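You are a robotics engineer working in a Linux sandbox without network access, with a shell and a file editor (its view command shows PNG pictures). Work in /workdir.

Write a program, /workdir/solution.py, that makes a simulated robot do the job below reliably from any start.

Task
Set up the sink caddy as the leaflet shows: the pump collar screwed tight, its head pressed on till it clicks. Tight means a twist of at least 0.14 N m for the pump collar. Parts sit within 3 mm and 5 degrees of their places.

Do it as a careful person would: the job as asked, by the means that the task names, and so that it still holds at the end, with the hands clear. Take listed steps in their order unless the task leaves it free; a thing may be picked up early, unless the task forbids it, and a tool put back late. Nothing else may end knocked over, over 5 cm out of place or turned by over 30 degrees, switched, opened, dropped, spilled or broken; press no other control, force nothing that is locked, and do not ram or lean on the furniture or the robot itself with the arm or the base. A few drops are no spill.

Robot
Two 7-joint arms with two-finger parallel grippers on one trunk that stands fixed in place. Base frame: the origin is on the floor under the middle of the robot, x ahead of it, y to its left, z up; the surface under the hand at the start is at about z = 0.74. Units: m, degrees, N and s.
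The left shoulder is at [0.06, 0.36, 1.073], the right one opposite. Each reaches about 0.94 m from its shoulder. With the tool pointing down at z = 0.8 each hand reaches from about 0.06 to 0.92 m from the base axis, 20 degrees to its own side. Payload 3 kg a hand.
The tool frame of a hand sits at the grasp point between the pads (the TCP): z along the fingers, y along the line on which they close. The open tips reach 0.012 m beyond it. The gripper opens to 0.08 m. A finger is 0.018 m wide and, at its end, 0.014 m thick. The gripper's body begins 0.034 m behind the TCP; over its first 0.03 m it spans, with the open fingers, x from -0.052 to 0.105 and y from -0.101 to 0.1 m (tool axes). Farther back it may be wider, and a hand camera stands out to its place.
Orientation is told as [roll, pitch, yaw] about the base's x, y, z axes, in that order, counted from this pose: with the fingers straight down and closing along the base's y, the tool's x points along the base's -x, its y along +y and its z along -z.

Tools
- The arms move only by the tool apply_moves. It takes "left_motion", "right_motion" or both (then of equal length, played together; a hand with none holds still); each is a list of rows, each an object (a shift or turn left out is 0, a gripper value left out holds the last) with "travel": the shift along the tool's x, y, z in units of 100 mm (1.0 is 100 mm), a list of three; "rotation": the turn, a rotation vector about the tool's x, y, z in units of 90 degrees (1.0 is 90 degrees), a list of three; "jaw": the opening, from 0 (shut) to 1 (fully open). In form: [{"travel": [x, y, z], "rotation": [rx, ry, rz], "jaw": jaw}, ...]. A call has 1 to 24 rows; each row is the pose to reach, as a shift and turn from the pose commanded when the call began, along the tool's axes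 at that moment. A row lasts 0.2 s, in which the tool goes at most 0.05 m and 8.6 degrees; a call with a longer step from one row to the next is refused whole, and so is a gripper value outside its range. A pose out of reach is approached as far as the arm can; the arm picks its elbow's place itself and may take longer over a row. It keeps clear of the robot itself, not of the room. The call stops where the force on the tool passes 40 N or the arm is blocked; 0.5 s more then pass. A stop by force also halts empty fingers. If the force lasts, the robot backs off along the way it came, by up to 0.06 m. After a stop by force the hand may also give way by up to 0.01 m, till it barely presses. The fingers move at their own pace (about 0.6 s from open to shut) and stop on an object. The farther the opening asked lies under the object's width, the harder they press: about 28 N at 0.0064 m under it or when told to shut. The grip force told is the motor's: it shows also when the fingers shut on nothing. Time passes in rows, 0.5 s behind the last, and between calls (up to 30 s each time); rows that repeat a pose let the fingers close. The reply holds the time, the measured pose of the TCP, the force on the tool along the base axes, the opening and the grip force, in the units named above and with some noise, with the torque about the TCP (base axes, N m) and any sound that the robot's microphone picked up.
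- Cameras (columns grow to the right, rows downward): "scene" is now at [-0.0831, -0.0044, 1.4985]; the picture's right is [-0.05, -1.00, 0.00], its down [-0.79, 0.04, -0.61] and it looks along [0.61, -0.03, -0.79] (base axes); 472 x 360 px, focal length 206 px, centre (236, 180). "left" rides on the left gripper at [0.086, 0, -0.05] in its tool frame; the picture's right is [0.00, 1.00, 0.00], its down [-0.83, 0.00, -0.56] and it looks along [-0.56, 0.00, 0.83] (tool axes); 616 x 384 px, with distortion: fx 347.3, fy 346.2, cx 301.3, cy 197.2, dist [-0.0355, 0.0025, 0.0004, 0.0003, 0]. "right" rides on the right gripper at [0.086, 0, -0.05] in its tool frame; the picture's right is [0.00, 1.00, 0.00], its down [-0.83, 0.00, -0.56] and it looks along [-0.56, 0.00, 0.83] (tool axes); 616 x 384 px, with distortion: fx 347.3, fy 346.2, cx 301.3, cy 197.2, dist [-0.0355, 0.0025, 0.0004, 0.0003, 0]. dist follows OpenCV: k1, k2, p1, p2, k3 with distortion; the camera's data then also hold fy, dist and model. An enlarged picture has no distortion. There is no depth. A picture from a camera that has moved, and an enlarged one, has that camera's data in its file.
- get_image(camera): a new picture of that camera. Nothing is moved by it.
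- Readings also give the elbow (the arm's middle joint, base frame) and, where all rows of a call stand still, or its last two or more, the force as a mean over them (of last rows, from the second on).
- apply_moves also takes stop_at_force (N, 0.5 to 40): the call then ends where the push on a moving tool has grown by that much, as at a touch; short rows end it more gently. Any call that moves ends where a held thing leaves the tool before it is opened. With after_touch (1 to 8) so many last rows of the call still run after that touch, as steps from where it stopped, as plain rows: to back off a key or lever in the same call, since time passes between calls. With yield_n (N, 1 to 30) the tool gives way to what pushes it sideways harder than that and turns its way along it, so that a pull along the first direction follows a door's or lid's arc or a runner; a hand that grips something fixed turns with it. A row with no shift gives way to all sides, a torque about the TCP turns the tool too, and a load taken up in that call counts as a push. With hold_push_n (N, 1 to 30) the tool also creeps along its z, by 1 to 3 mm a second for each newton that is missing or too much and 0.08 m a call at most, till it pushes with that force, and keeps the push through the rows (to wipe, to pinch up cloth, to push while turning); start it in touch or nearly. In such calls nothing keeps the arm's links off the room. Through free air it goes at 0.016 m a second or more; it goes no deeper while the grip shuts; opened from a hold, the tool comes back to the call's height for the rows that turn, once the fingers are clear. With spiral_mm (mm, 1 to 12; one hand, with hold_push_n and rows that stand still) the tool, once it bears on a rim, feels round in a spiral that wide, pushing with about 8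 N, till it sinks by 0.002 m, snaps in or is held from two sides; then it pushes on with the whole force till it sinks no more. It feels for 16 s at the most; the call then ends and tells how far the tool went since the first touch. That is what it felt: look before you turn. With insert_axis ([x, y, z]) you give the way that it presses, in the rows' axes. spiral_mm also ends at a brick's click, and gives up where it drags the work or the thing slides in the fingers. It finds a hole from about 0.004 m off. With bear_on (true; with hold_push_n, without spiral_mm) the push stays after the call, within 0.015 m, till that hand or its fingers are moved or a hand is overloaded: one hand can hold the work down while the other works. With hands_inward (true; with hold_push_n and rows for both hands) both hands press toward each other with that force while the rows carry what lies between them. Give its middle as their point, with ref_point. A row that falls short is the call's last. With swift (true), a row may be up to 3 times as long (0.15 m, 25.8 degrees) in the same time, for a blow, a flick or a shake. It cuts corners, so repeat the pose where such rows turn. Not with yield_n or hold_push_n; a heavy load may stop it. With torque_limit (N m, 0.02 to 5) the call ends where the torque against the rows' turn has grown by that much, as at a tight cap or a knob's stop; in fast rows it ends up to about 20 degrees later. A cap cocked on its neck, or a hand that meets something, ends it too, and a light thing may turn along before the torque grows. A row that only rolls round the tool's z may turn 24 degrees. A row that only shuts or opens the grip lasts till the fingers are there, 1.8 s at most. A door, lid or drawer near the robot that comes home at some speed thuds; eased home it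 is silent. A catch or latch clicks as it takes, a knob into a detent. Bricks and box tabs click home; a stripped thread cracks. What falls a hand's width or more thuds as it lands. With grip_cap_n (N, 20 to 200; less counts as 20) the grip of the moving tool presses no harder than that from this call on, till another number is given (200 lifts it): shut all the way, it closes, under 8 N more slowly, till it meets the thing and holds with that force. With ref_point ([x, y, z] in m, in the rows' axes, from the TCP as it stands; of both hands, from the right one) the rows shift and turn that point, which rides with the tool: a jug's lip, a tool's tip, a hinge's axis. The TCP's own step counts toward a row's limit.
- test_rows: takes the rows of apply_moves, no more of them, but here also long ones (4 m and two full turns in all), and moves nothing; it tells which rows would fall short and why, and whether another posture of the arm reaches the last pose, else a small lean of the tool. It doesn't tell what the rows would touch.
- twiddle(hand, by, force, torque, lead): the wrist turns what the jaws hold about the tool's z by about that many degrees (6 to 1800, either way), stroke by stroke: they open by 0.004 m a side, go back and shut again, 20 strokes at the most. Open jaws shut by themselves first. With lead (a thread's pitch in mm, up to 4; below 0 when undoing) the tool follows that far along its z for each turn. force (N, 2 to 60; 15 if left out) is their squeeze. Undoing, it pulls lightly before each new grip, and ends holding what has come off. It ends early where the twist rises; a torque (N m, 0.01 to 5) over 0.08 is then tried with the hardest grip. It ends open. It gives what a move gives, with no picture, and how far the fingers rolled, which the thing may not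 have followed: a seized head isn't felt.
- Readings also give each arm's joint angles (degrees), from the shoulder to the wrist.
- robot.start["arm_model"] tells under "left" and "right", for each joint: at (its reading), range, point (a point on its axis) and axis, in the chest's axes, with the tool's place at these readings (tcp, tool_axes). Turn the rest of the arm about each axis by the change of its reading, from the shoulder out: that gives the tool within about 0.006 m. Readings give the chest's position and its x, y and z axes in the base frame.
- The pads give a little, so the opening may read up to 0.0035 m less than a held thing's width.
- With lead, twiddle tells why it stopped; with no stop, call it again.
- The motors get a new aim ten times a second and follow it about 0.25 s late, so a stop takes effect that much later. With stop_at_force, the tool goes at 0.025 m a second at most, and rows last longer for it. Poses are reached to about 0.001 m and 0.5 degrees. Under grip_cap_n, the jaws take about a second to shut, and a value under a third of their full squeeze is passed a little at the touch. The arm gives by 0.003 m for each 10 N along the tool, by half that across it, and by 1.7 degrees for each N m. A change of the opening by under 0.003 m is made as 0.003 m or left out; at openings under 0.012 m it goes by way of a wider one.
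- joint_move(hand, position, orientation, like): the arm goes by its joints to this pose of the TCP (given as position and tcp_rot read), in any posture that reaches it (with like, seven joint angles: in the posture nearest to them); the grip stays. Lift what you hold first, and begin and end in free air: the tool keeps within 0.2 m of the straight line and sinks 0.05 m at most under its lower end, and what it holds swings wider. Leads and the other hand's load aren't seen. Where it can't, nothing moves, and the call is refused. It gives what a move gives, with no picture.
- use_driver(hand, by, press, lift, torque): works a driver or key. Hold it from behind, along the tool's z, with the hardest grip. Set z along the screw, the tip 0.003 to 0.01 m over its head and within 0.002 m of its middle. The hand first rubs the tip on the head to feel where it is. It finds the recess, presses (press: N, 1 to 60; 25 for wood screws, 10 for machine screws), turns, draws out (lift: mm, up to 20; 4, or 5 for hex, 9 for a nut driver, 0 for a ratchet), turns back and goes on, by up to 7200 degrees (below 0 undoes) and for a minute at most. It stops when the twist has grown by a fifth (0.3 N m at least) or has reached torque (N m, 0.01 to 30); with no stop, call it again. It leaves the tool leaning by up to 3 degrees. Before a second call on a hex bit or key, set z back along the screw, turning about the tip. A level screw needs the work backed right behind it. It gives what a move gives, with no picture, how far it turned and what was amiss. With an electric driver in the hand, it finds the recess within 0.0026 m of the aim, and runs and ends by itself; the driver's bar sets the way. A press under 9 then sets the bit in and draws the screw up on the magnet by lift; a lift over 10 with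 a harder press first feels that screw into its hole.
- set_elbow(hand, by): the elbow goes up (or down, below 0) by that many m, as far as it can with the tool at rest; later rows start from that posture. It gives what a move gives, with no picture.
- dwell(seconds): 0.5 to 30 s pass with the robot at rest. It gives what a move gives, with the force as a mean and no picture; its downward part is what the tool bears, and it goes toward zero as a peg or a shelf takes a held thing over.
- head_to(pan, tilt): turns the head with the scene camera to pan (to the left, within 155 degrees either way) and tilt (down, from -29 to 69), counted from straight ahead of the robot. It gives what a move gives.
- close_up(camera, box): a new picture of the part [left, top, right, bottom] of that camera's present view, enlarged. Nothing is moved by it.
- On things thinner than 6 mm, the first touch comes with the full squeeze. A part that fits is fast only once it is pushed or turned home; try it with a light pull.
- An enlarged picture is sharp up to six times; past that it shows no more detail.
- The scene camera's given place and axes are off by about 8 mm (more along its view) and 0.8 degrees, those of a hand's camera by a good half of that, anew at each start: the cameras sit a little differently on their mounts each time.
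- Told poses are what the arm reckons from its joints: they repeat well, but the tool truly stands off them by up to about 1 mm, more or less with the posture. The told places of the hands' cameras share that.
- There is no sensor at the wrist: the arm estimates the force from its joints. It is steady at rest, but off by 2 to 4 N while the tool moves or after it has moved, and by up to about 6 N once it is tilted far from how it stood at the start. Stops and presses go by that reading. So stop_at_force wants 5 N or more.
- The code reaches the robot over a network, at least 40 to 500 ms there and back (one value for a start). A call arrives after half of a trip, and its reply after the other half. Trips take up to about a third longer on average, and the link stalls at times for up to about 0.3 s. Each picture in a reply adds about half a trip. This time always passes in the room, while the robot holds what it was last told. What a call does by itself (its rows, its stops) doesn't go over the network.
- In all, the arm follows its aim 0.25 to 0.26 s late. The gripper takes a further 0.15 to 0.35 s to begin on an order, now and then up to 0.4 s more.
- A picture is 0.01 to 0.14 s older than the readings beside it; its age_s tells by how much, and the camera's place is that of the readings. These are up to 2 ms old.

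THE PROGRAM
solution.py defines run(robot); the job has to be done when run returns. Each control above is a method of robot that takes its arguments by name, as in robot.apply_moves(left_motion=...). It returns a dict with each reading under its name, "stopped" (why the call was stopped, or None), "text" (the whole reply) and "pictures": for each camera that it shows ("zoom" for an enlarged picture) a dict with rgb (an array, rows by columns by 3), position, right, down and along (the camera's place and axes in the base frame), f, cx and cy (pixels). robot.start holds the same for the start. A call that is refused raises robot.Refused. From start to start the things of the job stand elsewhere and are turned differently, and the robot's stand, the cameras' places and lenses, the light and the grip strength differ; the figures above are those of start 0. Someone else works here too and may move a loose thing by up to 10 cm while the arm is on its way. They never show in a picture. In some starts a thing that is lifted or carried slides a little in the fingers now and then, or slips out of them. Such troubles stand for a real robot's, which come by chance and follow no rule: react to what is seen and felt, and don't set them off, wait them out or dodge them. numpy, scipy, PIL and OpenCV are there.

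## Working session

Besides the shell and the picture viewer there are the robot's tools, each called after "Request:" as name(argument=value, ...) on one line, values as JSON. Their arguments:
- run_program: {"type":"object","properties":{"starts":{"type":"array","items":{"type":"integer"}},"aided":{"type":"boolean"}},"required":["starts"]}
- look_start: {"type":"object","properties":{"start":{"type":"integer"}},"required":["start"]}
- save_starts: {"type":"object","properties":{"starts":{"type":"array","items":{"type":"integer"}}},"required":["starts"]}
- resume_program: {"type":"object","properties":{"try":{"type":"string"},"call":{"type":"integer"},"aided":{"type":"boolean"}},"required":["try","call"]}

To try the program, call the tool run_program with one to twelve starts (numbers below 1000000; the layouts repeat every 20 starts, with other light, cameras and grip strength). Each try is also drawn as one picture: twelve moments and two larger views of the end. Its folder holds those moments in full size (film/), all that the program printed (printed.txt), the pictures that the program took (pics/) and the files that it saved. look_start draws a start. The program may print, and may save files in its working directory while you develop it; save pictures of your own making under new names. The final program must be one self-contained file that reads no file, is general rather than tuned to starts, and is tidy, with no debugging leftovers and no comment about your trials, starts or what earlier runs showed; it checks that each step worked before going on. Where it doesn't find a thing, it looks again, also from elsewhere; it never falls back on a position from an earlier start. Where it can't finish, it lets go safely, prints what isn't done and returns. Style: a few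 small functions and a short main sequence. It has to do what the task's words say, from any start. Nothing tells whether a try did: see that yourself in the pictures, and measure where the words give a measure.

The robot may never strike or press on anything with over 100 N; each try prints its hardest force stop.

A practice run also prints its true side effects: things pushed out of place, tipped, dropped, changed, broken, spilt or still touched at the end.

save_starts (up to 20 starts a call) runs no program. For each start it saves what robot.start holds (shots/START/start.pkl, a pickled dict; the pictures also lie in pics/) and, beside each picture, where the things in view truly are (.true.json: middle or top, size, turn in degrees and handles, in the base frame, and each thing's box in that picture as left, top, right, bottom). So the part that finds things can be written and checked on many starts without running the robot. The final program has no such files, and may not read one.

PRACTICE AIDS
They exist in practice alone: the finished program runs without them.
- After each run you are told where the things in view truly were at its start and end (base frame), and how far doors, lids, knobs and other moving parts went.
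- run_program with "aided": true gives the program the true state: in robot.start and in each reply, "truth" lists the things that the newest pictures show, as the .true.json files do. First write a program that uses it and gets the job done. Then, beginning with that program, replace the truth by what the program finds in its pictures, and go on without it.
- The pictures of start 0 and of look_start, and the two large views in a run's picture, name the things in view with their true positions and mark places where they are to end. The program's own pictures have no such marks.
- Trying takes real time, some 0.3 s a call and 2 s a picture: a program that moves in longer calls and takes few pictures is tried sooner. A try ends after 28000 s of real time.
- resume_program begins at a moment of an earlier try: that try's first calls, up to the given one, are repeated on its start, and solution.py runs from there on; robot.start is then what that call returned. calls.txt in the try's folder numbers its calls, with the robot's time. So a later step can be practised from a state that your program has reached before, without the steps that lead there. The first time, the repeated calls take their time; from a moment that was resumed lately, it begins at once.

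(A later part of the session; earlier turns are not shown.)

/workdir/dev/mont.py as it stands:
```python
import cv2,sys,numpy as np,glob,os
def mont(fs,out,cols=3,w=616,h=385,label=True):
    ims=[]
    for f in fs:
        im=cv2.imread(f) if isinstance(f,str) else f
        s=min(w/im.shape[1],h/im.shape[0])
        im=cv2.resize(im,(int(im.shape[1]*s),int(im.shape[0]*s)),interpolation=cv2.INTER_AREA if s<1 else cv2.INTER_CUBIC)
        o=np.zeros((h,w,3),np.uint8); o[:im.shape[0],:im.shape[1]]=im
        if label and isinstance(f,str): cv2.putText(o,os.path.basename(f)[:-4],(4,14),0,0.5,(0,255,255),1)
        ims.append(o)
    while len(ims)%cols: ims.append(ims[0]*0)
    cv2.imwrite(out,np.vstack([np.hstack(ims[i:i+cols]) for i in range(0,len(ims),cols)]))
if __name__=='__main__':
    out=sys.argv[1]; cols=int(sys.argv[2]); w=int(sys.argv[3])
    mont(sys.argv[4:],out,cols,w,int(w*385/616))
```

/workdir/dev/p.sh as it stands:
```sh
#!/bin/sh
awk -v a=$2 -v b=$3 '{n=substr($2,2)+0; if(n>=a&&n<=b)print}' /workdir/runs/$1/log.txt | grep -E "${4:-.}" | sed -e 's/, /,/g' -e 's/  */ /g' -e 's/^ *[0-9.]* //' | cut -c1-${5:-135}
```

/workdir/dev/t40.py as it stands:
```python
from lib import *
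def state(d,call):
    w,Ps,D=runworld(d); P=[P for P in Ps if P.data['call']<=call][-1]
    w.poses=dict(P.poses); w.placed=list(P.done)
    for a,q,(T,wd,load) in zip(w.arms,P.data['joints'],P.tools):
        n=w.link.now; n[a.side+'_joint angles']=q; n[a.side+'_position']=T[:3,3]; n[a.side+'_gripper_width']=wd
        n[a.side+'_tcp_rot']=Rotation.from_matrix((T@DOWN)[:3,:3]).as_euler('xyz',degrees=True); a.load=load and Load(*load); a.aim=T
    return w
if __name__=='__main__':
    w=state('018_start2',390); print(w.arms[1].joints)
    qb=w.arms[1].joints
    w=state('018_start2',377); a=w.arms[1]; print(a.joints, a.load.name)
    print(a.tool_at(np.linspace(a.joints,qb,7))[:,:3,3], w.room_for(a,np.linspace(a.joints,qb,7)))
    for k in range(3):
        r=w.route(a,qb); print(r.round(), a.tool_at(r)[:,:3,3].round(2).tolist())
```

```bash
cd /workdir; cat src/h_actions.py src/z_main.py
```

```text
# ------------------------------------------------------------------ taking and putting

def go_above(world, arm, joints, tool):
    if not world.follow(arm, arm.solve(tool, joints)[0][0], tool):
        raise NoWay(f"no way for the {arm.side} arm")


def spot(world, arm, name):
    """Measure the part from the hand that hovers over it."""
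    pictures = look(world, arm, points_of(name, world.poses[name]))
    T, score = fit(SHAPES[name], world.poses[name], pictures[-1:], world.solids(name), 0.003, (0.003, 0.003, 0.0005, 2, 2, 4), free=())
    other, other_score = find(world, name, pictures) if 0.3 <= score < 0.5 and name not in world.placed else (T, 0)
    if score < 0.3 or other_score > score + 0.1 and not is_same(name, T, other):
        raise Trouble(f"the {name} is not where it was")
    return T


def reach_in(arm, tool, name):
    """Go along the fingers to the tool pose, gently at the end."""
    if arm.move(tool @ pose(-0.05 * Z), 0.08) or arm.move(tool, stop_at_force=8):
        arm.move(tool @ pose(-HOVER * Z), 0.08)
        raise Trouble(f"the hand met something on its way to the {name}")


def draw_back(arm, width):
    """Open the fingers from a part this wide and take them clear of it."""
    arm.grip(width + SPARE)
    arm.move(arm.aim @ pose(-HOVER * Z), 0.08)


def approach(world, job, opening):
    """Look at the part from close by and bring the fingers to it."""
    arm, name, hold = job.arm, job.name, job.take
    arm.grip(opening)
    go_above(world, arm, hold.joints, hold.tool @ pose(-HOVER * Z))
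    world.poses[name] = spot(world, arm, name)
    reach_in(arm, world.poses[name] @ inv(hold.T) @ hold.tool, name)


def take(world, job):
    """Grip the part, from where it rests or from the other hand, and lift it."""
    arm, name, giver, soft = job.arm, job.name, world.other(job.arm), job.name == "scourer"
    approach(world, job, job.width + SPARE)
    arm.grip(job.width * SQUASH * soft)
    world.link.call("dwell", seconds=1)
    if arm.is_empty or not soft and abs(arm.width - job.width) > 0.005:
        draw_back(arm, max(job.width, arm.width))
        raise Trouble(f"the fingers did not get the {name}")
    arm.load = Load(name, inv(arm.pose) @ world.poses.pop(name), job.width)
    if giver.load:
        draw_back(giver, giver.unload().width)
    if arm.move(pose(job.take.shift) @ arm.aim, 0.08):
        raise Trouble(f"the {name} did not come along")
    weigh_up(world, arm, look(world, arm, held_points(arm)))


def held_points(arm):
    return points_of(arm.load.name, arm.held)


def held_shape(arm):
    """The model of what the hand holds; the scourer is as thin as the fingers squeeze it."""
    name, held, width = arm.load
    return sponge(*np.where(np.abs(held[1, :2]) > 0.7, round(arm.width / width - 0.01, 2), 1)) if name == "scourer" else SHAPES[name]


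def slid(arm, pictures):
    """The likeliest poses of what the hand holds, if it has slid or turned between the pads."""
    def off_the_pads(poses):
        return 100 * np.maximum(shape.distance(carry(inv(poses) @ arm.pose, pad)).min(1) - 0.001, 0)

    shape, bounds = held_shape(arm), np.array((0.024, 0, 0.03, 6 * (arm.load.name == "rail"), 48, 0))
    pad = grid_points((-0.008, 0.009, 0.004), (-0.008, 0.013, 0.004), [arm.width / 2]).reshape(-1, 3)[:, [0, 2, 1]]
    return search_near(shape, arm.held, pictures, off_the_pads, arm.pose, (-bounds, bounds), 20000)


def weigh_up(world, arm, pictures, hosts=()):
    """Measure, in the same pictures, how the part sits in the hand and where the things stand that are to take it."""
    def fitted(T):
        guesses = [Guess(SHAPES[host], world.poses[host], pictures, (0.0015, 0.0015, 0.001) + (0.1 if host == "caddy" else 1,) * 2 + (0.5,))
                   for host in hosts]
        return adjust(guesses + [Guess(held_shape(arm), T, pictures, (0.004, 0.0005, 0.004, 2, 8, 2), arm.pose)], world.solids(*hosts), 0.004)

    for picture in pictures:
        picture.drift.spread = np.array(FIXED) if picture.mount is arm.mount else 1.5 * np.array(DRIFT)
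    *bases, part = fitted(arm.held)
    edge_on = arm.load.name == "rail" and all(picture.mount is arm.mount for picture in pictures)
    for T in slid(arm, pictures) if part.score < 0.75 and not edge_on else ():
        *other_bases, other = fitted(T)
        before, after = likeness(part.shape, np.array([part.T, other.T]), pictures, 0.001)
        if other.score > max(part.score + 0.07, LIKELY) and after > before + 0.03:
            bases, part = other_bases, other
    if part.score > 0.3:
        arm.load = arm.load._replace(T=inv(arm.pose) @ part.T)
    for host, base in zip(hosts, bases):
        if base.score < 0.35:
            raise Trouble(f"the {host} is not where it was")
        world.note(host, base.T)


def tool_for(arm, goal):
    """The tool pose that brings what the hand holds to the goal with the least turning."""
    return nearest(arm.load.name, arm.held, goal) @ inv(arm.load.T)


def lower(arm, tool):
    """Go down to the tool pose and a little past it, till something bears; tells how far above it the hand stopped."""
    top = arm.aim[2, 3] - tool[2, 3]
    for height, speed in ((max(top - 0.007, 0.006), 0.008), (0.006, 0.02), (-0.004, 0.008)):
        if height < arm.aim[2, 3] - tool[2, 3] - 0.001 and arm.move(pose(height * Z) @ tool, speed, stop_at_force=6):
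            break
    return arm.pose[2, 3] - tool[2, 3]


def let_go(world, arm):
    world.poses[arm.load.name] = arm.held
    draw_back(arm, arm.unload().width)


def straight_down(world, arm):
    """The tool pose at which what the hand holds comes to rest on what lies under it."""
    return settler(world, arm.load.name)(arm.held[None])[0] @ inv(arm.load.T)


def set_down(world, job):
    """Put the part where it rests for a while, and from where it can be taken in another way."""
    arm, name = job.arm, job.name
    go_above(world, arm, job.put.joints, pose(0.045 * Z) @ job.put.tool)
    weigh_up(world, arm, look(world, arm, held_points(arm)))
    tool = tool_for(arm, job.put.T)
    if not has_room(world, arm, tool):
        tool = straight_down(world, arm)
    lower(arm, tool)
    let_go(world, arm)
    world.poses[name] = settler(world, name)(world.poses[name][None])[0]
    make_sure(world, name)


def hand_over(world, job):
    """Hold the rail up, and take it with the other hand."""
    giver, taker = job.arm, world.other(job.arm)
    go_above(world, giver, job.put.joints, job.put.tool)
    points = held_points(giver)
    weigh_up(world, giver, look(world, giver, points) + side_views(world, taker, "rail", points, [points], 2))
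    last = last_holds(world, grasps_of("rail"))
    with world.minding({"rail": giver.held, "hand": giver.pose}):
        cost, second = plan_take_over(world, taker, giver.held, last)
        if np.isinf(cost):
            raise Trouble("the other hand cannot take the rail")
        take(world, second)


def shove(world, job):
    """Slide the part along with the shut fingers."""
    arm, shift = job.arm, job.take.shift
    approach(world, job, 0)
    arm.move(pose(shift) @ arm.aim, 0.02, stop_at_force=12)
    arm.move(pose(-0.01 * unit(shift)) @ arm.aim, 0.03)
    arm.move(arm.aim @ pose(-HOVER * Z), 0.08)
    world.poses[job.name] = job.put.T
    make_sure(world, job.name)


def has_room(world, arm, tool):
    """Whether the arm can bring its hand to this pose near the present one, and open it there."""
    joints, reached = arm.solve(tool, arm.joints)
    return reached[0] and world.room_for_arm(arm, joints)[0] > 0.005 and clearance(world, tool[None], arm.load.width, 0 * Z, (), 0)[0] > 0


def hosts_of(name):
    return list(dict.fromkeys(["caddy", PARTS[name].host]))


def line_up(world, arm, height, views):
    """Measure from so many sides, bring the part to this height over its place and tell the tool's pose at the place."""
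    name = arm.load.name
    skin = SHAPES[name].skin()[:, :3]
    foot = skin[skin[:, 2] < SHAPES[name].low[2] + 0.012][:60]
    ends = [carry(pose(np.outer((height - 0.008, height), Z)) @ place_of(world, name), end).reshape(-1, 3)
            for end in ([foot[foot[:, 0] < 0], foot[foot[:, 0] > 0]] if name == "rail" else [foot])]
    whole = held_points(arm)
    clusters = ends if name == "rail" else [np.vstack([whole, *ends])]
    pictures = look(world, arm, *clusters)
    pictures += side_views(world, world.other(arm), name, np.vstack([whole[:25], *ends]), clusters, views, [eye_of(arm)])
    weigh_up(world, arm, pictures, hosts_of(name))
    tool = tool_for(arm, place_of(world, name))
    if not has_room(world, arm, tool):
        raise Trouble(f"the {name} sits badly in the hand")
    goal = pose(height * Z) @ tool
    if gap(arm.pose, goal)[0] > 0.005 and arm.move(goal, stop_at_force=10):
        raise Trouble(f"the {name} met something over its place")
    if not arm.swing(arm.solve(goal, arm.joints)[0][0], goal):
        arm.move(goal, stop_at_force=10)
    return tool


def seat(world, arm, tool):
    """Lower the part into its place, feeling for it if it fits snugly; tells whether it is seen to be in."""
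    name, down = arm.load.name, list(-arm.pose[2, :3])
    if lower(arm, tool) > 0.003 and name in ("bottle", "head", "grid", "cup"):
        arm.rows([{}] * 2, hold_push_n=10, spiral_mm=3, insert_axis=down)
    elif name == "head":
        arm.rows([{}] * 6, hold_push_n=12, insert_axis=down)
    weigh_up(world, arm, [picture for camera in world.arms for picture in look(world, camera, held_points(arm))], hosts_of(name))
    return is_home(world, name, arm.held, 1.5)


def check(world, arm, name, leeway=1.0, fastened=False):
    """Measure the part that the hand has just left against what it sits on; tells whether it is at its place."""
    points = points_of(name, world.poses[name])
    pictures = look(world, arm, points) + side_views(world, world.other(arm), name, points, [points], 2, [eye_of(arm)])
    return seen_home(world, name, pictures, leeway, fastened)


def seen_home(world, name, pictures, leeway, fastened=True):
    """Whether the pictures show the part at its place."""
    hosts = hosts_of(name)
    fits = [adjust([Guess(SHAPES[name], T, pictures, (0.003,) * 3 + (4,) * 3)] + [Guess(SHAPES[host], world.poses[host], pictures) for host in hosts],
                   world.solids(name, *hosts), 0.004)[0] for T in [world.poses[name]] + seatings(world, name, fastened)]
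    part = max(fits, key=lambda guess: guess.score)
    world.poses[name] = part.T
    return part.score > 0.35 and is_home(world, name, part.T, leeway, fastened)


def insert(world, job):
    """Put the part into its place and let go of it."""
    arm, name, height = job.arm, job.name, PARTS[job.name].depth / 1000 + 0.004
    world.link.heard = ""
    go_above(world, arm, job.put.joints, pose((height + 0.04) * Z) @ job.put.tool)
    line_up(world, arm, height, 1)
    for _ in range(4):
        tool = line_up(world, arm, height, 2)
        if seat(world, arm, tool):
            break
        arm.move(pose((tool[2, 3] + height - arm.aim[2, 3]) * Z) @ arm.aim, 0.03)
    else:
        raise Trouble(f"the {name} would not go in")
    let_go(world, arm)
    if not check(world, arm, name, 2.5 if name in FASTENINGS else 1):
        raise Trouble(f"the {name} did not stay in its place")
    world.placed.append(name)


MOVES = {"insert": insert, "set down": set_down, "hand over": hand_over, "shove": shove}


# ------------------------------------------------------------------ fastening

def hover_over(world, name, height, opening, turns=ROUND[::2]):
    """Bring a hand over the part, fingers down; tells the arm and its tool pose at this height on the part's axis."""
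    park(world, *world.arms)
    tools = every(frame(carry(world.poses[name], height * Z)[0], -Z, world.poses[name][:3, 0]), turns)
    arm = min(world.arms, key=lambda arm: world.postures(arm, tools)[1].min())
    arm.grip(opening)
    tool = tools[world.go(arm, tools @ pose(-HOVER * Z), margin=0.015)]
    tool[:3, 3] = carry(spot(world, arm, name), height * Z)[0]
    return arm, tool


def screw(world):
    """Turn the collar down on the bottle till the twist is well over the one asked for."""
    arm, tool = hover_over(world, "collar", 0.011, 0.033 + SPARE)
    reach_in(arm, tool, "collar")
    tight = any("rose to the torque" in str(arm.call("twiddle", hand=arm.side, by=720, force=20, torque=0.2, lead=3)) for _ in range(3))
    world.poses["collar"] = pose((arm.pose[2, 3] - tool[2, 3]) * Z) @ world.poses["collar"]
    draw_back(arm, 0.033)
    if not (check(world, arm, "collar", 1.3, fastened=True) and tight):
        raise Trouble("the collar is not tight")


def aim_spout(world):
    """Turn the head on its stem if the spout does not point to the front."""
    for _ in range(3):
        angle = turn_of(place_of(world, "head") @ inv(world.poses["head"]))[2]
        if abs(angle) > 2.2:
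            arm, tool = hover_over(world, "head", 0.014, 0.025 + SPARE, OBLONG)
            reach_in(arm, tool, "head")
            arm.grip(0)
            arm.move(tool @ turned(Z, -angle))
            draw_back(arm, 0.025)
            world.poses["head"] = world.poses["head"] @ turned(Z, angle)
            check(world, arm, "head")


def press(world):
    """Push the head down with the shut fingers, harder each time, till it clicks."""
    aim_spout(world)
    arm, tool = hover_over(world, "head", 0.034, 0)
    reach_in(arm, pose(0.004 * Z) @ tool, "head")
    for force, speed in ((28, 0.006), (39, 0.008), (39, 0.02)):
        if "snap" not in world.link.heard:
            arm.move(pose(-0.024 * Z) @ tool, speed, stop_at_force=force)
            arm.move(pose(0.004 * Z) @ tool, 0.03)
    arm.move(tool @ pose(-HOVER * Z), 0.08)
    if not (check(world, arm, "head", 1.3, fastened=True) and "snap" in world.link.heard):
        raise Trouble("the head is not pressed on")


def straighten(world):
    """If the rail leans in its holes, stand it up by closing the fingers where its bar belongs."""
    for _ in range(3):
        shift = (carry(place_of(world, "rail"), 0.136 * Z) - carry(world.poses["rail"], 0.136 * Z))[0] * (X + Y)
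        if lean(world.poses["rail"]) > 1.2:
            arm, tool = hover_over(world, "rail", 0.136, 0.018 + SPARE, SQUARE[1::2])
            reach_in(arm, pose(shift) @ tool, "rail")
            arm.grip(0)
            draw_back(arm, 0.018)
            check(world, arm, "rail")
    if not is_home(world, "rail", world.poses["rail"], 1.4):
        raise world.astray("rail")


FASTENINGS = {"collar": screw, "head": press, "rail": straighten}


# ------------------------------------------------------------------ the job

def unfinished(world):
    return [name for name in PARTS if name not in world.placed or name in FASTENINGS and name not in world.fastened]


def get_bearings(world):
    """Learn where things are; while a hand is full, only how the part sits in it and where the caddy stands."""
    for arm in world.arms:
        if arm.load:
            weigh_up(world, arm, look(world, arm, held_points(arm)))
            make_sure(world, "caddy")
            return park(world, *world.arms)
    park(world, *world.arms)
    with world.minding(dict.fromkeys(UNSEEN, np.eye(4))):
        take_stock(world)
    park(world, *world.arms)
    for name in ("caddy", unfinished(world)[0]):
        if name in world.unsure:
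            raise Trouble(f"the {name} was not found")


def advance(world, name, direct):
    """Make the next move toward having this part in its place, and fast; if not direct, by way of a new hold."""
    if name in world.placed:
        FASTENINGS[name](world)
        world.fastened.add(name)
    else:
        job = plan(world, name, direct)
        world.unsure.add(job.name)
        if job.kind != "shove" and not job.arm.load:
            take(world, job)
        MOVES[job.kind](world, job)
        world.unsure.discard(job.name)
    park(world, *sorted(world.arms, key=lambda arm: -arm.pose[2, 3]))


def review(world):
    """Look the finished caddy over; the parts that stand loose in it have to be put in again if they have shifted."""
    for name in ("scourer", "brush", "rail"):
        arm, points = looker(world, world.poses[name][1, 3] + 0.05), points_of(name, world.poses[name])
        if not any(seen_home(world, name, side_views(world, arm, name, points, [points], 2, slant=45), 1.4) for _ in range(2)):
            raise world.astray(name)
    park(world, *world.arms)


def back_off(world):
    """Open a hand that has lost its part, and take the hands, with what they hold, clear of everything."""
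    for arm in world.arms:
        with suppress(*MISHAPS):
            if arm.load and arm.is_empty:
                world.poses[arm.load.name] = arm.held
                arm.grip(arm.unload().width + SPARE)
    for arm in world.arms:
        for _ in range(5):
            with suppress(*MISHAPS):
                if world.room_for(arm, arm.joints)[0] < 0.02:
                    arm.move(pose(0.02 * (Z if arm.load else -arm.aim[:3, 2])) @ arm.aim, 0.06, stop_at_force=20)


def give_up(world):
    """Put down what a hand holds, on a free spot or else right below, and take the hands away."""
    for arm in world.arms:
        with suppress(*MISHAPS):
            if arm.load:
                set_down(world, plan(world, arm.load.name, away_from=[world.poses["caddy"][:3, 3]]))
        with suppress(*MISHAPS):
            if arm.load:
                lower(arm, straight_down(world, arm))
                let_go(world, arm)
    back_off(world)
    with suppress(*MISHAPS):
        park(world, *world.arms)
    print("not done:", ", ".join(unfinished(world)))


def run(robot):
    world, setbacks, in_a_row, informed = World(robot), Counter(), 0, False
    for _ in range(80):
        if not unfinished(world) or max(setbacks.values(), default=0) > 7:
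            break
        name = unfinished(world)[0]
        try:
            if not informed:
                get_bearings(world)
            advance(world, name, direct=in_a_row % 3 < 2)
            if not unfinished(world):
                review(world)
            in_a_row, informed = 0, not world.unsure
        except MISHAPS as trouble:
            print(trouble)
            setbacks[name], in_a_row, informed = setbacks[name] + 1, in_a_row + 1, False
            back_off(world)
    if unfinished(world):
        give_up(world)
```

```bash
cd /workdir; ls runs/026_start11/ | head -30; ls runs/026_start11/o09*.jpg runs/026_start11/o10*.jpg; dev/p.sh 026_start11 230 345 . 170 | head -120
```

```text
calls.txt
data.pkl
film
film.png
log.txt
o015.jpg
o016.jpg
o017.jpg
o018.jpg
o019.jpg
o020.jpg
o021.jpg
o022.jpg
o023.jpg
o024.jpg
o025.jpg
o026.jpg
o027.jpg
o028.jpg
o029.jpg
o030.jpg
o031.jpg
o032.jpg
o033.jpg
o034.jpg
o035.jpg
o036.jpg
o037.jpg
o038.jpg
o039.jpg
runs/026_start11/o090.jpg
runs/026_start11/o091.jpg
runs/026_start11/o092.jpg
runs/026_start11/o093.jpg
runs/026_start11/o094.jpg
runs/026_start11/o095.jpg
runs/026_start11/o096.jpg
runs/026_start11/o097.jpg
runs/026_start11/o098.jpg
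runs/026_start11/o099.jpg
runs/026_start11/o100.jpg
runs/026_start11/o101.jpg
runs/026_start11/o102.jpg
runs/026_start11/o103.jpg
runs/026_start11/o104.jpg
runs/026_start11/o105.jpg
runs/026_start11/o106.jpg
runs/026_start11/o107.jpg
runs/026_start11/o108.jpg
runs/026_start11/o109.jpg
#231 joint r 0 p [0.4674,-0.1327,1.0747] F [0.2,-0.6,0.4] w 0.0211 0.0 
#234 joint r 0 p [0.5403,-0.0934,1.1833] F [-1.1,0.0,-0.6] w 0.0211 0.1 
#236 fit caddy 75-81 0.54 d [-0.4,-0.5,0.1] [-0.0,0.0,0.0] at [0.5636,-0.2271,0.7568] lean 0.0
#236 fit board 75-81 0.51 d [-0.0,-0.5,-0.2] [0.0,0.0,-0.0] at [0.5349,0.1501,0.7885] lean 0.0
#236 fit leaflet 75-81 0.38 d [0.3,-1.5,-0.0] [-0.0,0.0,-0.1] at [0.8414,-0.1058,0.8729] lean 0.0
#236 fit rail 75-81 0.32 d [1.1,-1.1,-1.2] [-0.1,0.3,-0.2] at [0.5666,0.215,0.7879] lean 124.7
#236 fit scourer 75-81 0.47 d [-0.8,-0.1,0.4] [0.4,0.1,-0.2] at [0.5046,0.2444,0.798] lean 1.2
#236 fit scourer 75-81 0.42 d [0.4,0.3,0.1] [0.0,0.0,0.5] at [0.5051,0.2447,0.7971] lean 0.0
#236 fit bottle 75-81 0.55 d [-1.1,0.2,-0.1] [0.7,0.4,0.5] at [0.4052,0.0823,0.7893] lean 0.8
#236 fit bottle 75-81 0.53 d [0.1,-0.3,-0.1] [0.0,0.0,0.2] at [0.4052,0.082,0.7894] lean 0.0
#236 fit cup 75-81 0.52 d [-0.0,0.5,0.1] [0.5,0.7,-0.0] at [0.413,0.2095,0.7592] lean 0.8
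#236 fit cup 75-81 0.51 d [-0.2,0.0,-0.0] [0.0,0.0,0.7] at [0.4128,0.2095,0.759] lean 0.0
#236 fit grid 75-81 0.54 d [-0.2,0.1,1.1] [0.7,-0.0,0.2] at [0.5279,0.3252,0.7743] lean 0.7
#236 fit grid 75-81 0.53 d [0.1,0.5,0.2] [0.0,0.0,-0.1] at [0.5279,0.3256,0.7732] lean 0.0
#236 fit brush 75-81 0.48 d [-0.0,0.0,0.4] [0.8,-1.0,0.1] at [0.664,0.2743,0.7785] lean 1.2
#236 fit brush 75-81 0.46 d [0.1,0.0,0.1] [-0.0,-0.0,1.6] at [0.6641,0.2743,0.7781] lean 0.0
#236 fit collar 75-81 0.45 d [-1.1,0.1,0.1] [0.5,1.8,-0.1] at [0.4037,0.2822,0.7544] lean 85.5
#236 fit head 75-81 0.39 d [-0.1,0.4,0.5] [2.7,-3.6,0.7] at [0.4407,-0.0919,0.7515] lean 4.5
#236 fit head 75-81 0.37 d [-0.1,-0.3,-0.1] [0.0,-0.0,-0.4] at [0.4406,-0.0922,0.7509] lean 0.0
#237 joint r 0 p [0.4691,-0.3668,1.1879] F [-0.8,0.8,-2.6] w 0.0211 0.0 
#238 joint r 0 p [0.3001,-0.5008,1.1494] F [-0.3,-0.1,0.4] w 0.0211 0.0 
#239 joint l 0 p [0.5905,0.2677,0.9607] F [1.9,0.1,3.3] w 0.0799 0.1 
#242 joint l 0 p [0.5536,0.1462,0.9402] F [1.8,0.6,1.8] w 0.0799 0.1 
#245 joint l 0 p [0.6545,0.2978,1.0615] F [0.5,0.5,2.7] w 0.0799 0.1 
#246 joint l 0 p [0.7053,0.3739,1.0324] F [1.3,-1.4,2.9] w 0.0799 0.0 
#248 fit rail 75-84 0.20 d [0.0,0.9,0.8] [-1.7,1.4,0.8] at [0.5402,0.2131,0.8027] lean 63.7
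#248 fit rail 75-84 0.15 d [-0.8,-0.8,-0.4] [0.8,-0.9,0.9] at [0.5381,0.2214,0.7729] lean 85.9
#248 fit rail 75-84 0.20 d [-0.0,0.3,0.5] [1.1,0.7,0.5] at [0.5455,0.1905,0.7864] lean 89.9
#248 fit rail 75-84 0.11 d [-0.9,0.2,-0.2] [-0.1,-2.1,-0.1] at [0.6129,-0.2309,0.8242] lean 2.1
#248 fit rail 75-84 0.10 d [-2.1,0.5,-0.0] [-0.0,-0.0,0.0] at [0.6108,-0.2303,0.8242] lean 0.0
#248 fit rail 75-84 0.10 d [0.6,-0.4,-0.1] [-0.5,-0.3,0.4] at [0.6055,0.2302,0.8222] lean 0.6
#248 fit rail 75-84 0.10 d [0.1,0.1,-0.0] [0.0,-0.0,0.1] at [0.6056,0.2304,0.8222] lean 0.0
#248 fit rail 75-84 0.31 d [0.8,-0.9,-1.3] [-0.1,0.0,-0.2] at [0.5663,0.2151,0.7878] lean 124.4
#248 fit rail 75-84 0.06 d [1.3,0.0,-0.1] [2.1,-0.7,1.1] at [0.5951,-0.2203,0.8263] lean 9.2
#248 fit rail 75-84 0.10 d [-0.5,-0.6,0.0] [0.1,0.8,0.7] at [0.6091,0.2448,0.8407] lean 10.4
#248 fit rail 75-84 0.21 d [-1.2,-0.7,-0.2] [-0.6,0.9,-1.3] at [0.5731,0.2142,0.7846] lean 122.5
#248 find rail 0.21 [0.5731,0.2142,0.7846] lean 122
#248 fit brush 75-84 0.46 d [-0.4,-0.1,0.4] [-0.4,0.1,0.9] at [0.6639,0.2741,0.7788] lean 1.1
#248 fit brush 75-84 0.45 d [0.2,0.3,0.1] [-0.0,0.0,4.2] at [0.6641,0.2744,0.7781] lean 0.0
#248 fit brush 75-84 0.47 d [0.1,0.2,0.5] [-1.2,-1.1,0.7] at [0.6639,0.2741,0.7789] lean 1.0
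#248 fit brush 75-84 0.46 d [0.2,0.3,0.1] [-0.0,-0.0,4.2] at [0.6641,0.2744,0.7781] lean 0.0
#248 fit brush 75-84 0.46 d [-0.2,0.3,0.7] [-0.0,-0.5,0.9] at [0.6639,0.2741,0.7788] lean 1.0
#248 fit brush 75-84 0.45 d [0.2,0.3,0.1] [-0.0,-0.0,4.0] at [0.6641,0.2744,0.7781] lean 0.0
#248 fit brush 75-84 0.10 d [0.1,1.9,-0.2] [1.9,-1.5,-0.2] at [0.546,-0.3034,0.7965] lean 2.4
#248 fit brush 75-84 0.10 d [0.5,-1.4,0.0] [0.0,0.0,-0.2] at [0.5465,-0.3048,0.792] lean 0.0
#248 fit brush 75-84 0.46 d [-0.1,-0.2,0.6] [-0.1,-1.0,1.0] at [0.6639,0.2741,0.7787] lean 1.1
#248 fit brush 75-84 0.45 d [0.2,0.2,0.1] [-0.0,0.0,4.3] at [0.6641,0.2744,0.7781] lean 0.0
#248 fit brush 75-84 0.06 d [0.2,-0.0,-0.2] [0.3,-1.6,-0.0] at [0.5662,-0.2854,0.8205] lean 6.2
#248 fit brush 75-84 0.46 d [-0.5,-0.3,0.5] [-0.9,-0.1,0.9] at [0.6639,0.2741,0.7788] lean 1.0
#248 fit brush 75-84 0.46 d [0.2,0.2,0.1] [-0.0,0.0,4.2] at [0.6641,0.2744,0.7781] lean 0.0
#248 find brush 0.45 [0.6641,0.2744,0.7781] lean 0
#248 SURE rail
#249 joint l 0 p [0.6863,0.3405,1.057] F [1.2,-0.4,3.4] w 0.0799 0.1 
#250 joint l 0 p [0.6504,0.2718,1.0483] F [2.2,-0.5,3.7] w 0.0799 0.1 
#251 joint l 0 p [0.5953,0.1693,1.0052] F [0.4,-1.1,3.3] w 0.0799 0.1 
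#255 joint l 0 p [0.5495,0.3228,0.9808] F [2.1,-1.2,3.2] w 0.0799 0.1 
#258 fit rail 85-88 0.45 d [-1.0,-0.1,0.3] [-1.7,5.2,-2.3] at [0.572,0.2141,0.7849] lean 127.8
#258 fit rail 85-88 0.25 d [1.3,0.2,-0.3] [-0.2,0.2,-0.3] at [0.5139,0.21,0.7858] lean 94.4
#258 fit rail 85-88 0.23 d [-0.5,-0.3,-0.4] [-0.6,1.1,-0.8] at [0.5419,0.187,0.7628] lean 90.1
#258 fit rail 85-88 0.21 d [-0.9,-0.2,-0.1] [-1.1,1.6,0.6] at [0.567,0.2151,0.7893] lean 106.3
#258 fit rail 85-88 0.46 d [-2.3,-0.2,1.3] [-0.2,0.2,-0.0] at [0.5697,0.2138,0.7862] lean 128.0
#258 fit rail 85-88 0.26 d [1.6,-0.1,-0.7] [-0.6,1.0,0.1] at [0.5647,0.2145,0.8037] lean 120.7
#258 find rail 0.46 [0.5697,0.2138,0.7862] lean 128
#258 SURE brush
#259 joint l 0 p [0.6162,0.346,0.9447] F [0.2,0.2,3.4] w 0.0799 0.1 
#263 joint l 0 p [0.592,0.2256,0.9449] F [2.2,0.1,3.0] w 0.0799 0.1 
#266 fit brush 89-92 0.56 d [-0.7,-0.3,1.1] [-0.5,-0.8,0.2] at [0.6634,0.2741,0.7792] lean 1.0
#266 fit brush 89-92 0.54 d [0.3,0.0,0.2] [-0.0,-0.0,-3.2] at [0.6637,0.2741,0.7782] lean 0.0
#266 fit brush 89-92 0.55 d [-0.2,0.0,1.0] [-0.7,-1.4,0.3] at [0.6634,0.2741,0.7792] lean 1.0
#266 fit brush 89-92 0.53 d [0.3,0.0,0.2] [-0.0,-0.0,-3.2] at [0.6637,0.2741,0.7782] lean 0.0
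#266 fit brush 89-92 0.56 d [0.2,-0.5,0.9] [-0.9,-2.0,0.2] at [0.6633,0.2741,0.7793] lean 1.0
#266 fit brush 89-92 0.54 d [0.4,0.0,0.2] [-0.0,-0.0,-3.7] at [0.6637,0.2741,0.7782] lean 0.0
#266 fit brush 89-92 0.56 d [-0.4,0.2,1.0] [-1.1,-1.1,0.2] at [0.6634,0.2741,0.7792] lean 0.9
#266 fit brush 89-92 0.53 d [0.4,-0.0,0.1] [-0.0,-0.0,-3.5] at [0.6638,0.2741,0.7781] lean 0.0
#266 fit brush 89-92 0.56 d [-0.3,-0.0,1.0] [-0.5,-0.8,0.1] at [0.6634,0.2741,0.7792] lean 1.0
#266 fit brush 89-92 0.54 d [0.4,0.0,0.2] [-0.0,-0.0,-3.2] at [0.6637,0.2741,0.7782] lean 0.0
#266 fit brush 89-92 0.56 d [-0.4,-0.3,0.4] [-0.4,-0.6,0.1] at [0.6634,0.2741,0.7793] lean 1.0
#266 fit brush 89-92 0.54 d [0.4,0.0,0.1] [-0.0,-0.0,-3.4] at [0.6638,0.2741,0.7781] lean 0.0
#266 find brush 0.54 [0.6637,0.2741,0.7782] lean 0
#266 STOCK done
#267 joint l 0 p [0.3001,0.3798,1.1801] F [2.7,-0.4,2.8] w 0.0799 0.1 
#267 PLAN rail left w 8 tilt 38/90 hand over [0.45,0.15] 25s
#268 apply l 1 jaw p [0.3003,0.3797,1.1801] F [2.7,-0.3,3.0] w 0.0207 0.1 
#269 joint l 0 p [0.4888,0.351,1.123] F [1.5,0.1,3.0] w 0.0207 0.1 
#270 joint l 0 p [0.6081,0.2953,0.8684] F [-0.6,0.5,2.5] w 0.0207 0.0 
#272 fit rail 93-93 0.51 d [-0.2,-0.2,-0.0] [-0.3,0.1,0.1] at [0.5695,0.2136,0.7862] lean 128.0
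#273 apply l 2 p [0.5948,0.2973,0.8522] F [1.6,-2.5,3.1] w 0.0207 0.1 
#274 apply l 2 {'stop_at_force': 8} p [0.565,0.3023,0.8134] F [2.3,0.2,3.0] w 0.0207 0.0 
#275 apply l 1 jaw p [0.565,0.3022,0.8134] F [2.1,0.3,3.1] w 0.0065 38.6 
#277 apply l 5 p [0.5648,0.3022,0.8885] F [0.9,1.4,-0.1] w 0.0065 38.7 
#279 fit rail 94-94 0.61 d [-0.6,0.1,0.4] [0.1,0.3,0.0] at [0.5687,0.2138,0.861] lean 128.4
#280 joint l 0 p [0.5655,0.3023,0.9482] F [1.1,0.9,1.9] w 0.0065 39.1 
#281 joint l 0 p [0.4945,0.1676,0.9588] F [1.0,1.8,2.3] w 0.0065 39.0 
#282 joint l 0 p [0.5235,0.2036,0.9699] F [2.5,0.1,2.2] w 0.0065 38.7 
#285 joint r 0 p [0.4714,-0.3028,1.1637] F [-1.8,-0.1,0.5] w 0.0211 0.0 
#286 joint r 0 p [0.4747,0.0149,1.1355] F [-1.2,-1.4,2.1] w 0.0211 0.1 
#290 joint r 0 p [0.592,0.0525,1.0945] F [-1.7,-0.4,-0.2] w 0.0211 0.2 
#293 fit rail 95-99 0.32 d [1.2,-2.0,-1.4] [0.4,-0.0,0.6] at [0.4514,0.1483,0.9886] lean 0.8
#293 fit rail 95-99 0.30 d [-0.7,1.4,-0.1] [-2.1,-1.3,0.4] at [0.4528,0.1461,0.973] lean 4.4
#294 apply r 1 jaw p [0.591,0.0522,1.0949] F [-1.2,-0.5,0.3] w 0.0211 0.0 
#295 joint r 0 p [0.4518,0.1468,1.1239] F [-0.9,-0.9,1.4] w 0.0211 0.1 
#297 fit rail 100-100 0.46 d [0.0,-0.1,0.0] [-0.1,-0.0,-0.3] at [0.4515,0.1483,0.9886] lean 0.7
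#297 fit rail 100-100 0.15 d [0.3,-1.1,-0.0] [0.4,-0.1,1.1] at [0.4888,0.0682,0.761] lean 82.7
#297 fit rail 100-100 0.28 d [0.2,-0.9,0.0] [0.0,-0.1,1.9] at [0.3963,0.2186,0.7809] lean 85.6
#297 fit rail 100-100 0.27 d [-0.2,-0.0,0.1] [1.3,0.3,-0.8] at [0.401,0.0479,0.7651] lean 96.7
#297 find rail 0.27 [0.401,0.0479,0.7651] lean 97
#298 apply r 2 p [0.4519,0.1468,1.1041] F [-1.9,-0.8,1.3] w 0.0211 0.0 
#299 apply r 2 {'stop_at_force': 8} p [0.452,0.1473,1.054] F [-0.6,-0.4,1.0] w 0.0211 0.0 
#300 apply r 1 jaw p [0.452,0.1472,1.0542] F [-0.9,0.5,-0.1] w 0.0 30.4 
#302 apply r 1 jaw p [0.452,0.1472,1.0541] F [-0.9,0.5,-0.2] w 0.0211 0.2 
#303 apply r 5 p [0.4519,0.1469,1.1239] F [-1.1,-0.5,0.4] w 0.0211 0.0 
#303 TROUBLE the fingers did not get the rail
#304 apply l 2 {'stop_at_force': 20} p [0.5231,0.2027,0.9898] F [2.9,1.6,1.9] w 0.0065 38.9 
#306 fit rail 101-101 0.53 d [-0.1,-0.0,0.0] [-0.7,-0.4,-0.1] at [0.4513,0.1478,1.0086] lean 0.0
#306 SURE caddy
#307 joint r 0 p [0.6675,-0.2519,0.9452] F [-1.0,-1.2,-0.6] w 0.0211 0.0 
#311 joint r 0 p [0.5024,-0.3135,0.9452] F [0.1,-0.6,1.0] w 0.0211 0.0 
#313 fit caddy 102-104 0.73 d [-0.4,-0.3,0.2] [-0.1,-0.0,0.1] at [0.5635,-0.2269,0.7569] lean 0.1
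#314 joint r 0 p [0.2999,-0.4998,1.1502] F [-0.7,-0.9,0.2] w 0.0211 0.1 
#314 PLAN rail left w 8 tilt 90/90 hand over [0.55,0.05] 36s
```

```bash
cd /workdir; cat dev/hooks.py; cat dev/drops.py; cat dev/drop_rail.py; cat dev/t64.py | head -60
```

```text
# ---- dev hooks
import pickle as _pk, time as _tm, traceback as _tb, os as _os
_log = open("log.txt", "w"); _W = [None]; _n = [0]; _pics = []; _calls = [0]; _truth = {}
def note(*a):
    t = _W[0].link.now.get("t", 0) if _W[0] else 0
    print("%6.1f #%d" % (t, _calls[0]), *[np.round(x, 4).tolist() if isinstance(x, (np.ndarray, float, np.floating)) else x for x in a], file=_log, flush=True)
_World_init = World.__init__
def _wi(self, robot):
    _World_init(self, robot); _W[0] = self
World.__init__ = _wi
_call = Link.call
def _c(self, name, **a):
    _calls[0] += 1
    if not _truth: _truth.update({t["name"]: t for t in self.now.get("truth", [])})
    try: r = _call(self, name, **a)
    except Trouble as e: _calls[0] -= 1; note("REFUSED", name, np.array(a.get("position", 0.)), np.round(a.get("like", 0))); raise
    if name not in ("get_image", "close_up", "dwell"):
        side = a.get("hand") or ("left" if "left_motion" in a else "right")
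        opts = {k: v for k, v in a.items() if k not in ("left_motion", "right_motion", "position", "orientation", "like", "hand", "insert_axis")}
        extra = {k: v for k, v in r.items() if not k.startswith(("left", "right", "chest", "head", "stop")) and k not in ("text", "pictures", "t", "truth", "stopped") or "went since" in k}
        rows = a.get(side + "_motion", [])
        note("   ", name[:5], side[0], len(rows), "jaw" if rows and "jaw" in rows[-1] else "", opts or "", "p", np.array(r[side + "_position"]), "F", np.round(r[side + "_force"], 1), "w", r[side + "_gripper_width"], r[side + "_finger_force"], (r["stopped"] or "").split(":", 1)[-1].split(";")[0][:60], extra or "")
    for t in r.get("truth", []): _truth.setdefault(t["name"], t)
    return r
Link.call = _c
_move = Arm.move
def _mv(self, goal, *a, **k):
    r = _move(self, goal, *a, **k)
    if not r and gap(self.pose, goal)[0] > 0.0012: note("         off", np.round(1000 * (self.pose[:3, 3] - goal[:3, 3]), 1), np.round(turn_of(self.pose @ inv(goal)), 1))
    return r
Arm.move = _mv
_Pinit = Picture.__init__
def _pi(self, data, tool, mount, drift, *a):
    _Pinit(self, data, tool, mount, drift, *a); self.rgb = data["rgb"]; self.no = len(_pics)
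    w = _W[0]
    if (tool == np.eye(4)).all(): self.no = -1; return
    _pics.append(dict({k: v for k, v in data.items() if k != "rgb"}, rgb=cv2.imencode(".jpg", data["rgb"], [1, 95])[1], cam=[x.side for x in w.arms if x.mount is mount][0], call=_calls[0],
                      tools=[(x.pose, x.width, x.load and tuple(x.load)) for x in w.arms], joints=[x.joints for x in w.arms], poses=dict(w.poses), done=list(w.placed), drift=id(drift)))
Picture.__init__ = _pi
_adjust = adjust
def adjust(guesses, others=(), *a, **k):
    T0 = [g.T for g in guesses]; _adjust(guesses, others, *a, **k); ims = {}
    for g, T in zip(guesses, T0):
        name = ([n for n in SHAPES if SHAPES[n] is g.shape] + ["tips" if g.shape is TIPS else "scourer"])[0]; m = pose(g.shape.middle); T1 = g.T
        note("  fit", name, "%d-%d" % (g.pictures[0].no, g.pictures[-1].no), "%.2f" % g.score, "d", np.round(1000 * ((T1 @ m)[:3, 3] - (T @ m)[:3, 3]), 1), np.round(turn_of(T1 @ inv(T)), 1), "at", (T1 @ m)[:3, 3], "lean %.1f" % lean(T1))
        if len(g.pictures) < 10 and name != "tips" and _n[0]:
            for P in g.pictures:
                im = ims.setdefault(P.no, [P.rgb[:, :, ::-1].copy(), ""]); im[1] += " %s %.2f" % (name, g.score); pts = carry(T1, g.shape.outline(carry(inv(T1), P.camera[:3, 3])[0])[0])
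                pts = pts[~P.hidden(pts, list(others) + [(h.shape, h.T) for h in guesses if h is not g])] if len(pts) else pts
                for u in P.pixels(pts): cv2.circle(im[0], tuple(int(round(x * 8)) for x in u), 6, (0, 255, 0) if g is guesses[-1] else (255, 255, 0), -1, cv2.LINE_AA, 3)
    for no, (im, txt) in ims.items():
        cv2.putText(im, txt, (4, 376), 0, 0.55, (0, 255, 255), 1); cv2.imwrite("o%03d.jpg" % no, im, [1, 85])
    return guesses
_first = first_look
def first_look(world):
    r = _first(world); note("first", [np.round(a.mount.offset * [1000, 1000, 1000, 1, 1, 1], 2).tolist() for a in world.arms], world.wall, world.front); return r
_stock = take_stock
def take_stock(world):
    note("STOCK", sorted(world.unsure)); _stock(world); note("STOCK done")
_sure = make_sure
def make_sure(world, name, *a):
    _n[0] = 1; note("SURE", name); _sure(world, name, *a)
_home = is_home
def is_home(world, name, T, leeway=1.0, fastened=False):
    r = _home(world, name, T, leeway, fastened); g = nearest(name, T, place_of(world, name, fastened)); m = pose(SHAPES[name].middle); d = inv(g @ m) @ T @ m
    note("home" if leeway == 1.5 else "HOME", name, r, np.round(1000 * d[:3, 3], 1), np.round(turn_of(d), 1)); return r
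_lower = lower
def lower(arm, tool):
    r = _lower(arm, tool); note("short", arm.load.name, round(1000 * r, 1)); return r
_find = find
def find(world, name, *a, **k):
    T, s = _find(world, name, *a, **k); note("  find", name, "%.2f" % s, carry(T, SHAPES[name].middle)[0], "lean %.0f" % lean(T)); return T, s
_plan = plan
def plan(world, name, *a, **k):
    t = _tm.process_time(); p = _plan(world, name, *a, **k)
    note("PLAN", p.name, p.arm.side, "w %.0f tilt %.0f/%.0f" % (p.width * 1000, 180 - lean(p.take.tool), 180 - lean(p.take.tool if p.put.tool is None else p.put.tool)), p.kind, "" if p.kind == "insert" else p.put.T[:2, 3], "%.0fs" % (_tm.process_time() - t)); return p
_Tinit = Trouble.__init__
def _ti(self, *a): Exception.__init__(self, *a); isinstance(self, Refusal) or note("noway" if isinstance(self, NoWay) else "TROUBLE", *a)
Trouble.__init__ = _ti
def _traced(f):
    def g(*a, **k):
        try: return f(*a, **k)
        except Trouble: raise
        except Exception: _log.write(_tb.format_exc()); raise
    return g
advance, get_bearings, review, set_down = map(_traced, (advance, get_bearings, review, set_down))
_run = run
def run(robot):
    try: _run(robot)
    except Exception: _log.write(_tb.format_exc()); print(_tb.format_exc().splitlines()[-1])
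    w = _W[0]; note("END", w.placed, w.fastened, "cpu %.0f" % _tm.process_time(), "MB", __import__("resource").getrusage(0).ru_maxrss // 1024)
    _pk.dump(dict(pics=_pics, mounts={a.side: (a.mount.offset, a.mount.table_colour, a.mount.base) for a in w.arms}, poses=w.poses, wall=w.wall, front=w.front, done=w.placed, truth=_truth, start={k: v for k, v in robot.start.items() if k != "pictures"}), open("data.pkl", "wb"))


# ---- dev: forced drops
_G = [None]; _todo = {}
def _drop(world, arm, how):
    g = _G[0]; note("DROP", arm.load.name, how)
    if how == "askew":
        arm.move(pose(g.uniform(-0.008, 0.008, 3) * (X + Y)) @ arm.aim @ pose(turn=g.uniform(-7, 7, 3)), stop_at_force=10)
    if how == "midway":
        with suppress(NoWay):
            world.go(arm, pose(np.outer(g.uniform(0.25, 0.6, 6), (world.poses["caddy"][:3, 3] - arm.pose[:3, 3]) * (X + Y)) + 0.02 * Z) @ arm.pose, margin=0.01)
    w = arm.load.width
    world.link.call("apply_moves", **{arm.side + "_motion": [dict(jaw=min(1.0, (w + 0.006) / 0.08))]})
    world.link.call("dwell", seconds=1)
    arm.grip(w * SQUASH * (arm.load.name == "scourer"))
_take = take
def take(world, job):
    _take(world, job)
    q = _todo.get(job.name)
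    if q and q[0] != "over" and "hand" not in world.poses:
        how = q.pop(0)
        if how != "no": _drop(world, job.arm, how)
_line_up = line_up
def line_up(world, arm, height, views):
    q = _todo.get(arm.load.name)
    if q and q[0] == "over": _drop(world, arm, q.pop(0))
    return _line_up(world, arm, height, views)
_run2 = run
def run(robot):
    g = _G[0] = np.random.default_rng(int(abs(robot.start["left_position"][0] * 1e4) + abs(robot.start["right_position"][1] * 1e6)) + SALT)
    _todo.update(schedule(g)); note("SCHEDULE", _todo)
    _run2(robot)
SALT = 1
def schedule(g): return {"rail": [str(g.choice(["lift", "askew", "askew", "midway", "over"]))]}
def unfinished(world): return ["rail"] * ("rail" not in world.fastened)
def review(world): pass
from t40 import *
def setup(d,a,b):
    w,Ps,D=runworld(d); S=Ps[a:b+1]; P=S[-1]; w.poses=dict(P.poses)
    for a,q,(T,wd,load) in zip(w.arms,P.data['joints'],P.tools):
        n=w.link.now; n[a.side+'_position']=T[:3,3]; n[a.side+'_gripper_width']=wd; n[a.side+'_tcp_rot']=Rotation.from_matrix((T@DOWN)[:3,:3]).as_euler('xyz',degrees=True); a.load=load and Load(*load)
    return w,S,[a for a in w.arms if a.load][0],[t[2][1] for t in Ps[b+1].tools if t[2]]
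if __name__=='__main__':
  k=0
  for d,a,b in (('025_start59',98,101),('025_start59',108,111),('025_start58',381,381),('025_start50',364,368)):
    w,S,arm,old=setup(d,a,b); sh=held_shape(arm); c=[arm.held,arm.pose@old[0]]+[T for r in range(2) for T in slid(arm,S)]
    for T in c:
        g=adjust([Guess(sh,T,S,(0.004, 0.0005, 0.004, 2, 8, 2),arm.pose)],w.solids(),0.004,free=())[0]; dd=inv(arm.pose)@T@inv(arm.load.T)
        print(d,a,'like %.2f %.2f score %.2f'%(likeness(sh,T[None],S,0.002)[0],likeness(sh,T[None],S,0.0006)[0],g.score),np.round(1000*dd[:3,3],1),np.round(turn_of(dd),1))
    for T in c[1:3]: cv2.imwrite('/tmp/i%02d.jpg'%k,draw(S[-1],[(sh,T)],1,w.solids())); k+=1
```

```bash
cd /workdir; python3 dev/mont.py m.png 3 520 runs/026_start11/o093.jpg runs/026_start11/o094.jpg runs/026_start11/o095.jpg runs/026_start11/o096.jpg runs/026_start11/o097.jpg runs/026_start11/o098.jpg runs/026_start11/o099.jpg runs/026_start11/o100.jpg runs/026_start11/o101.jpg
```

```text
(no output)
```

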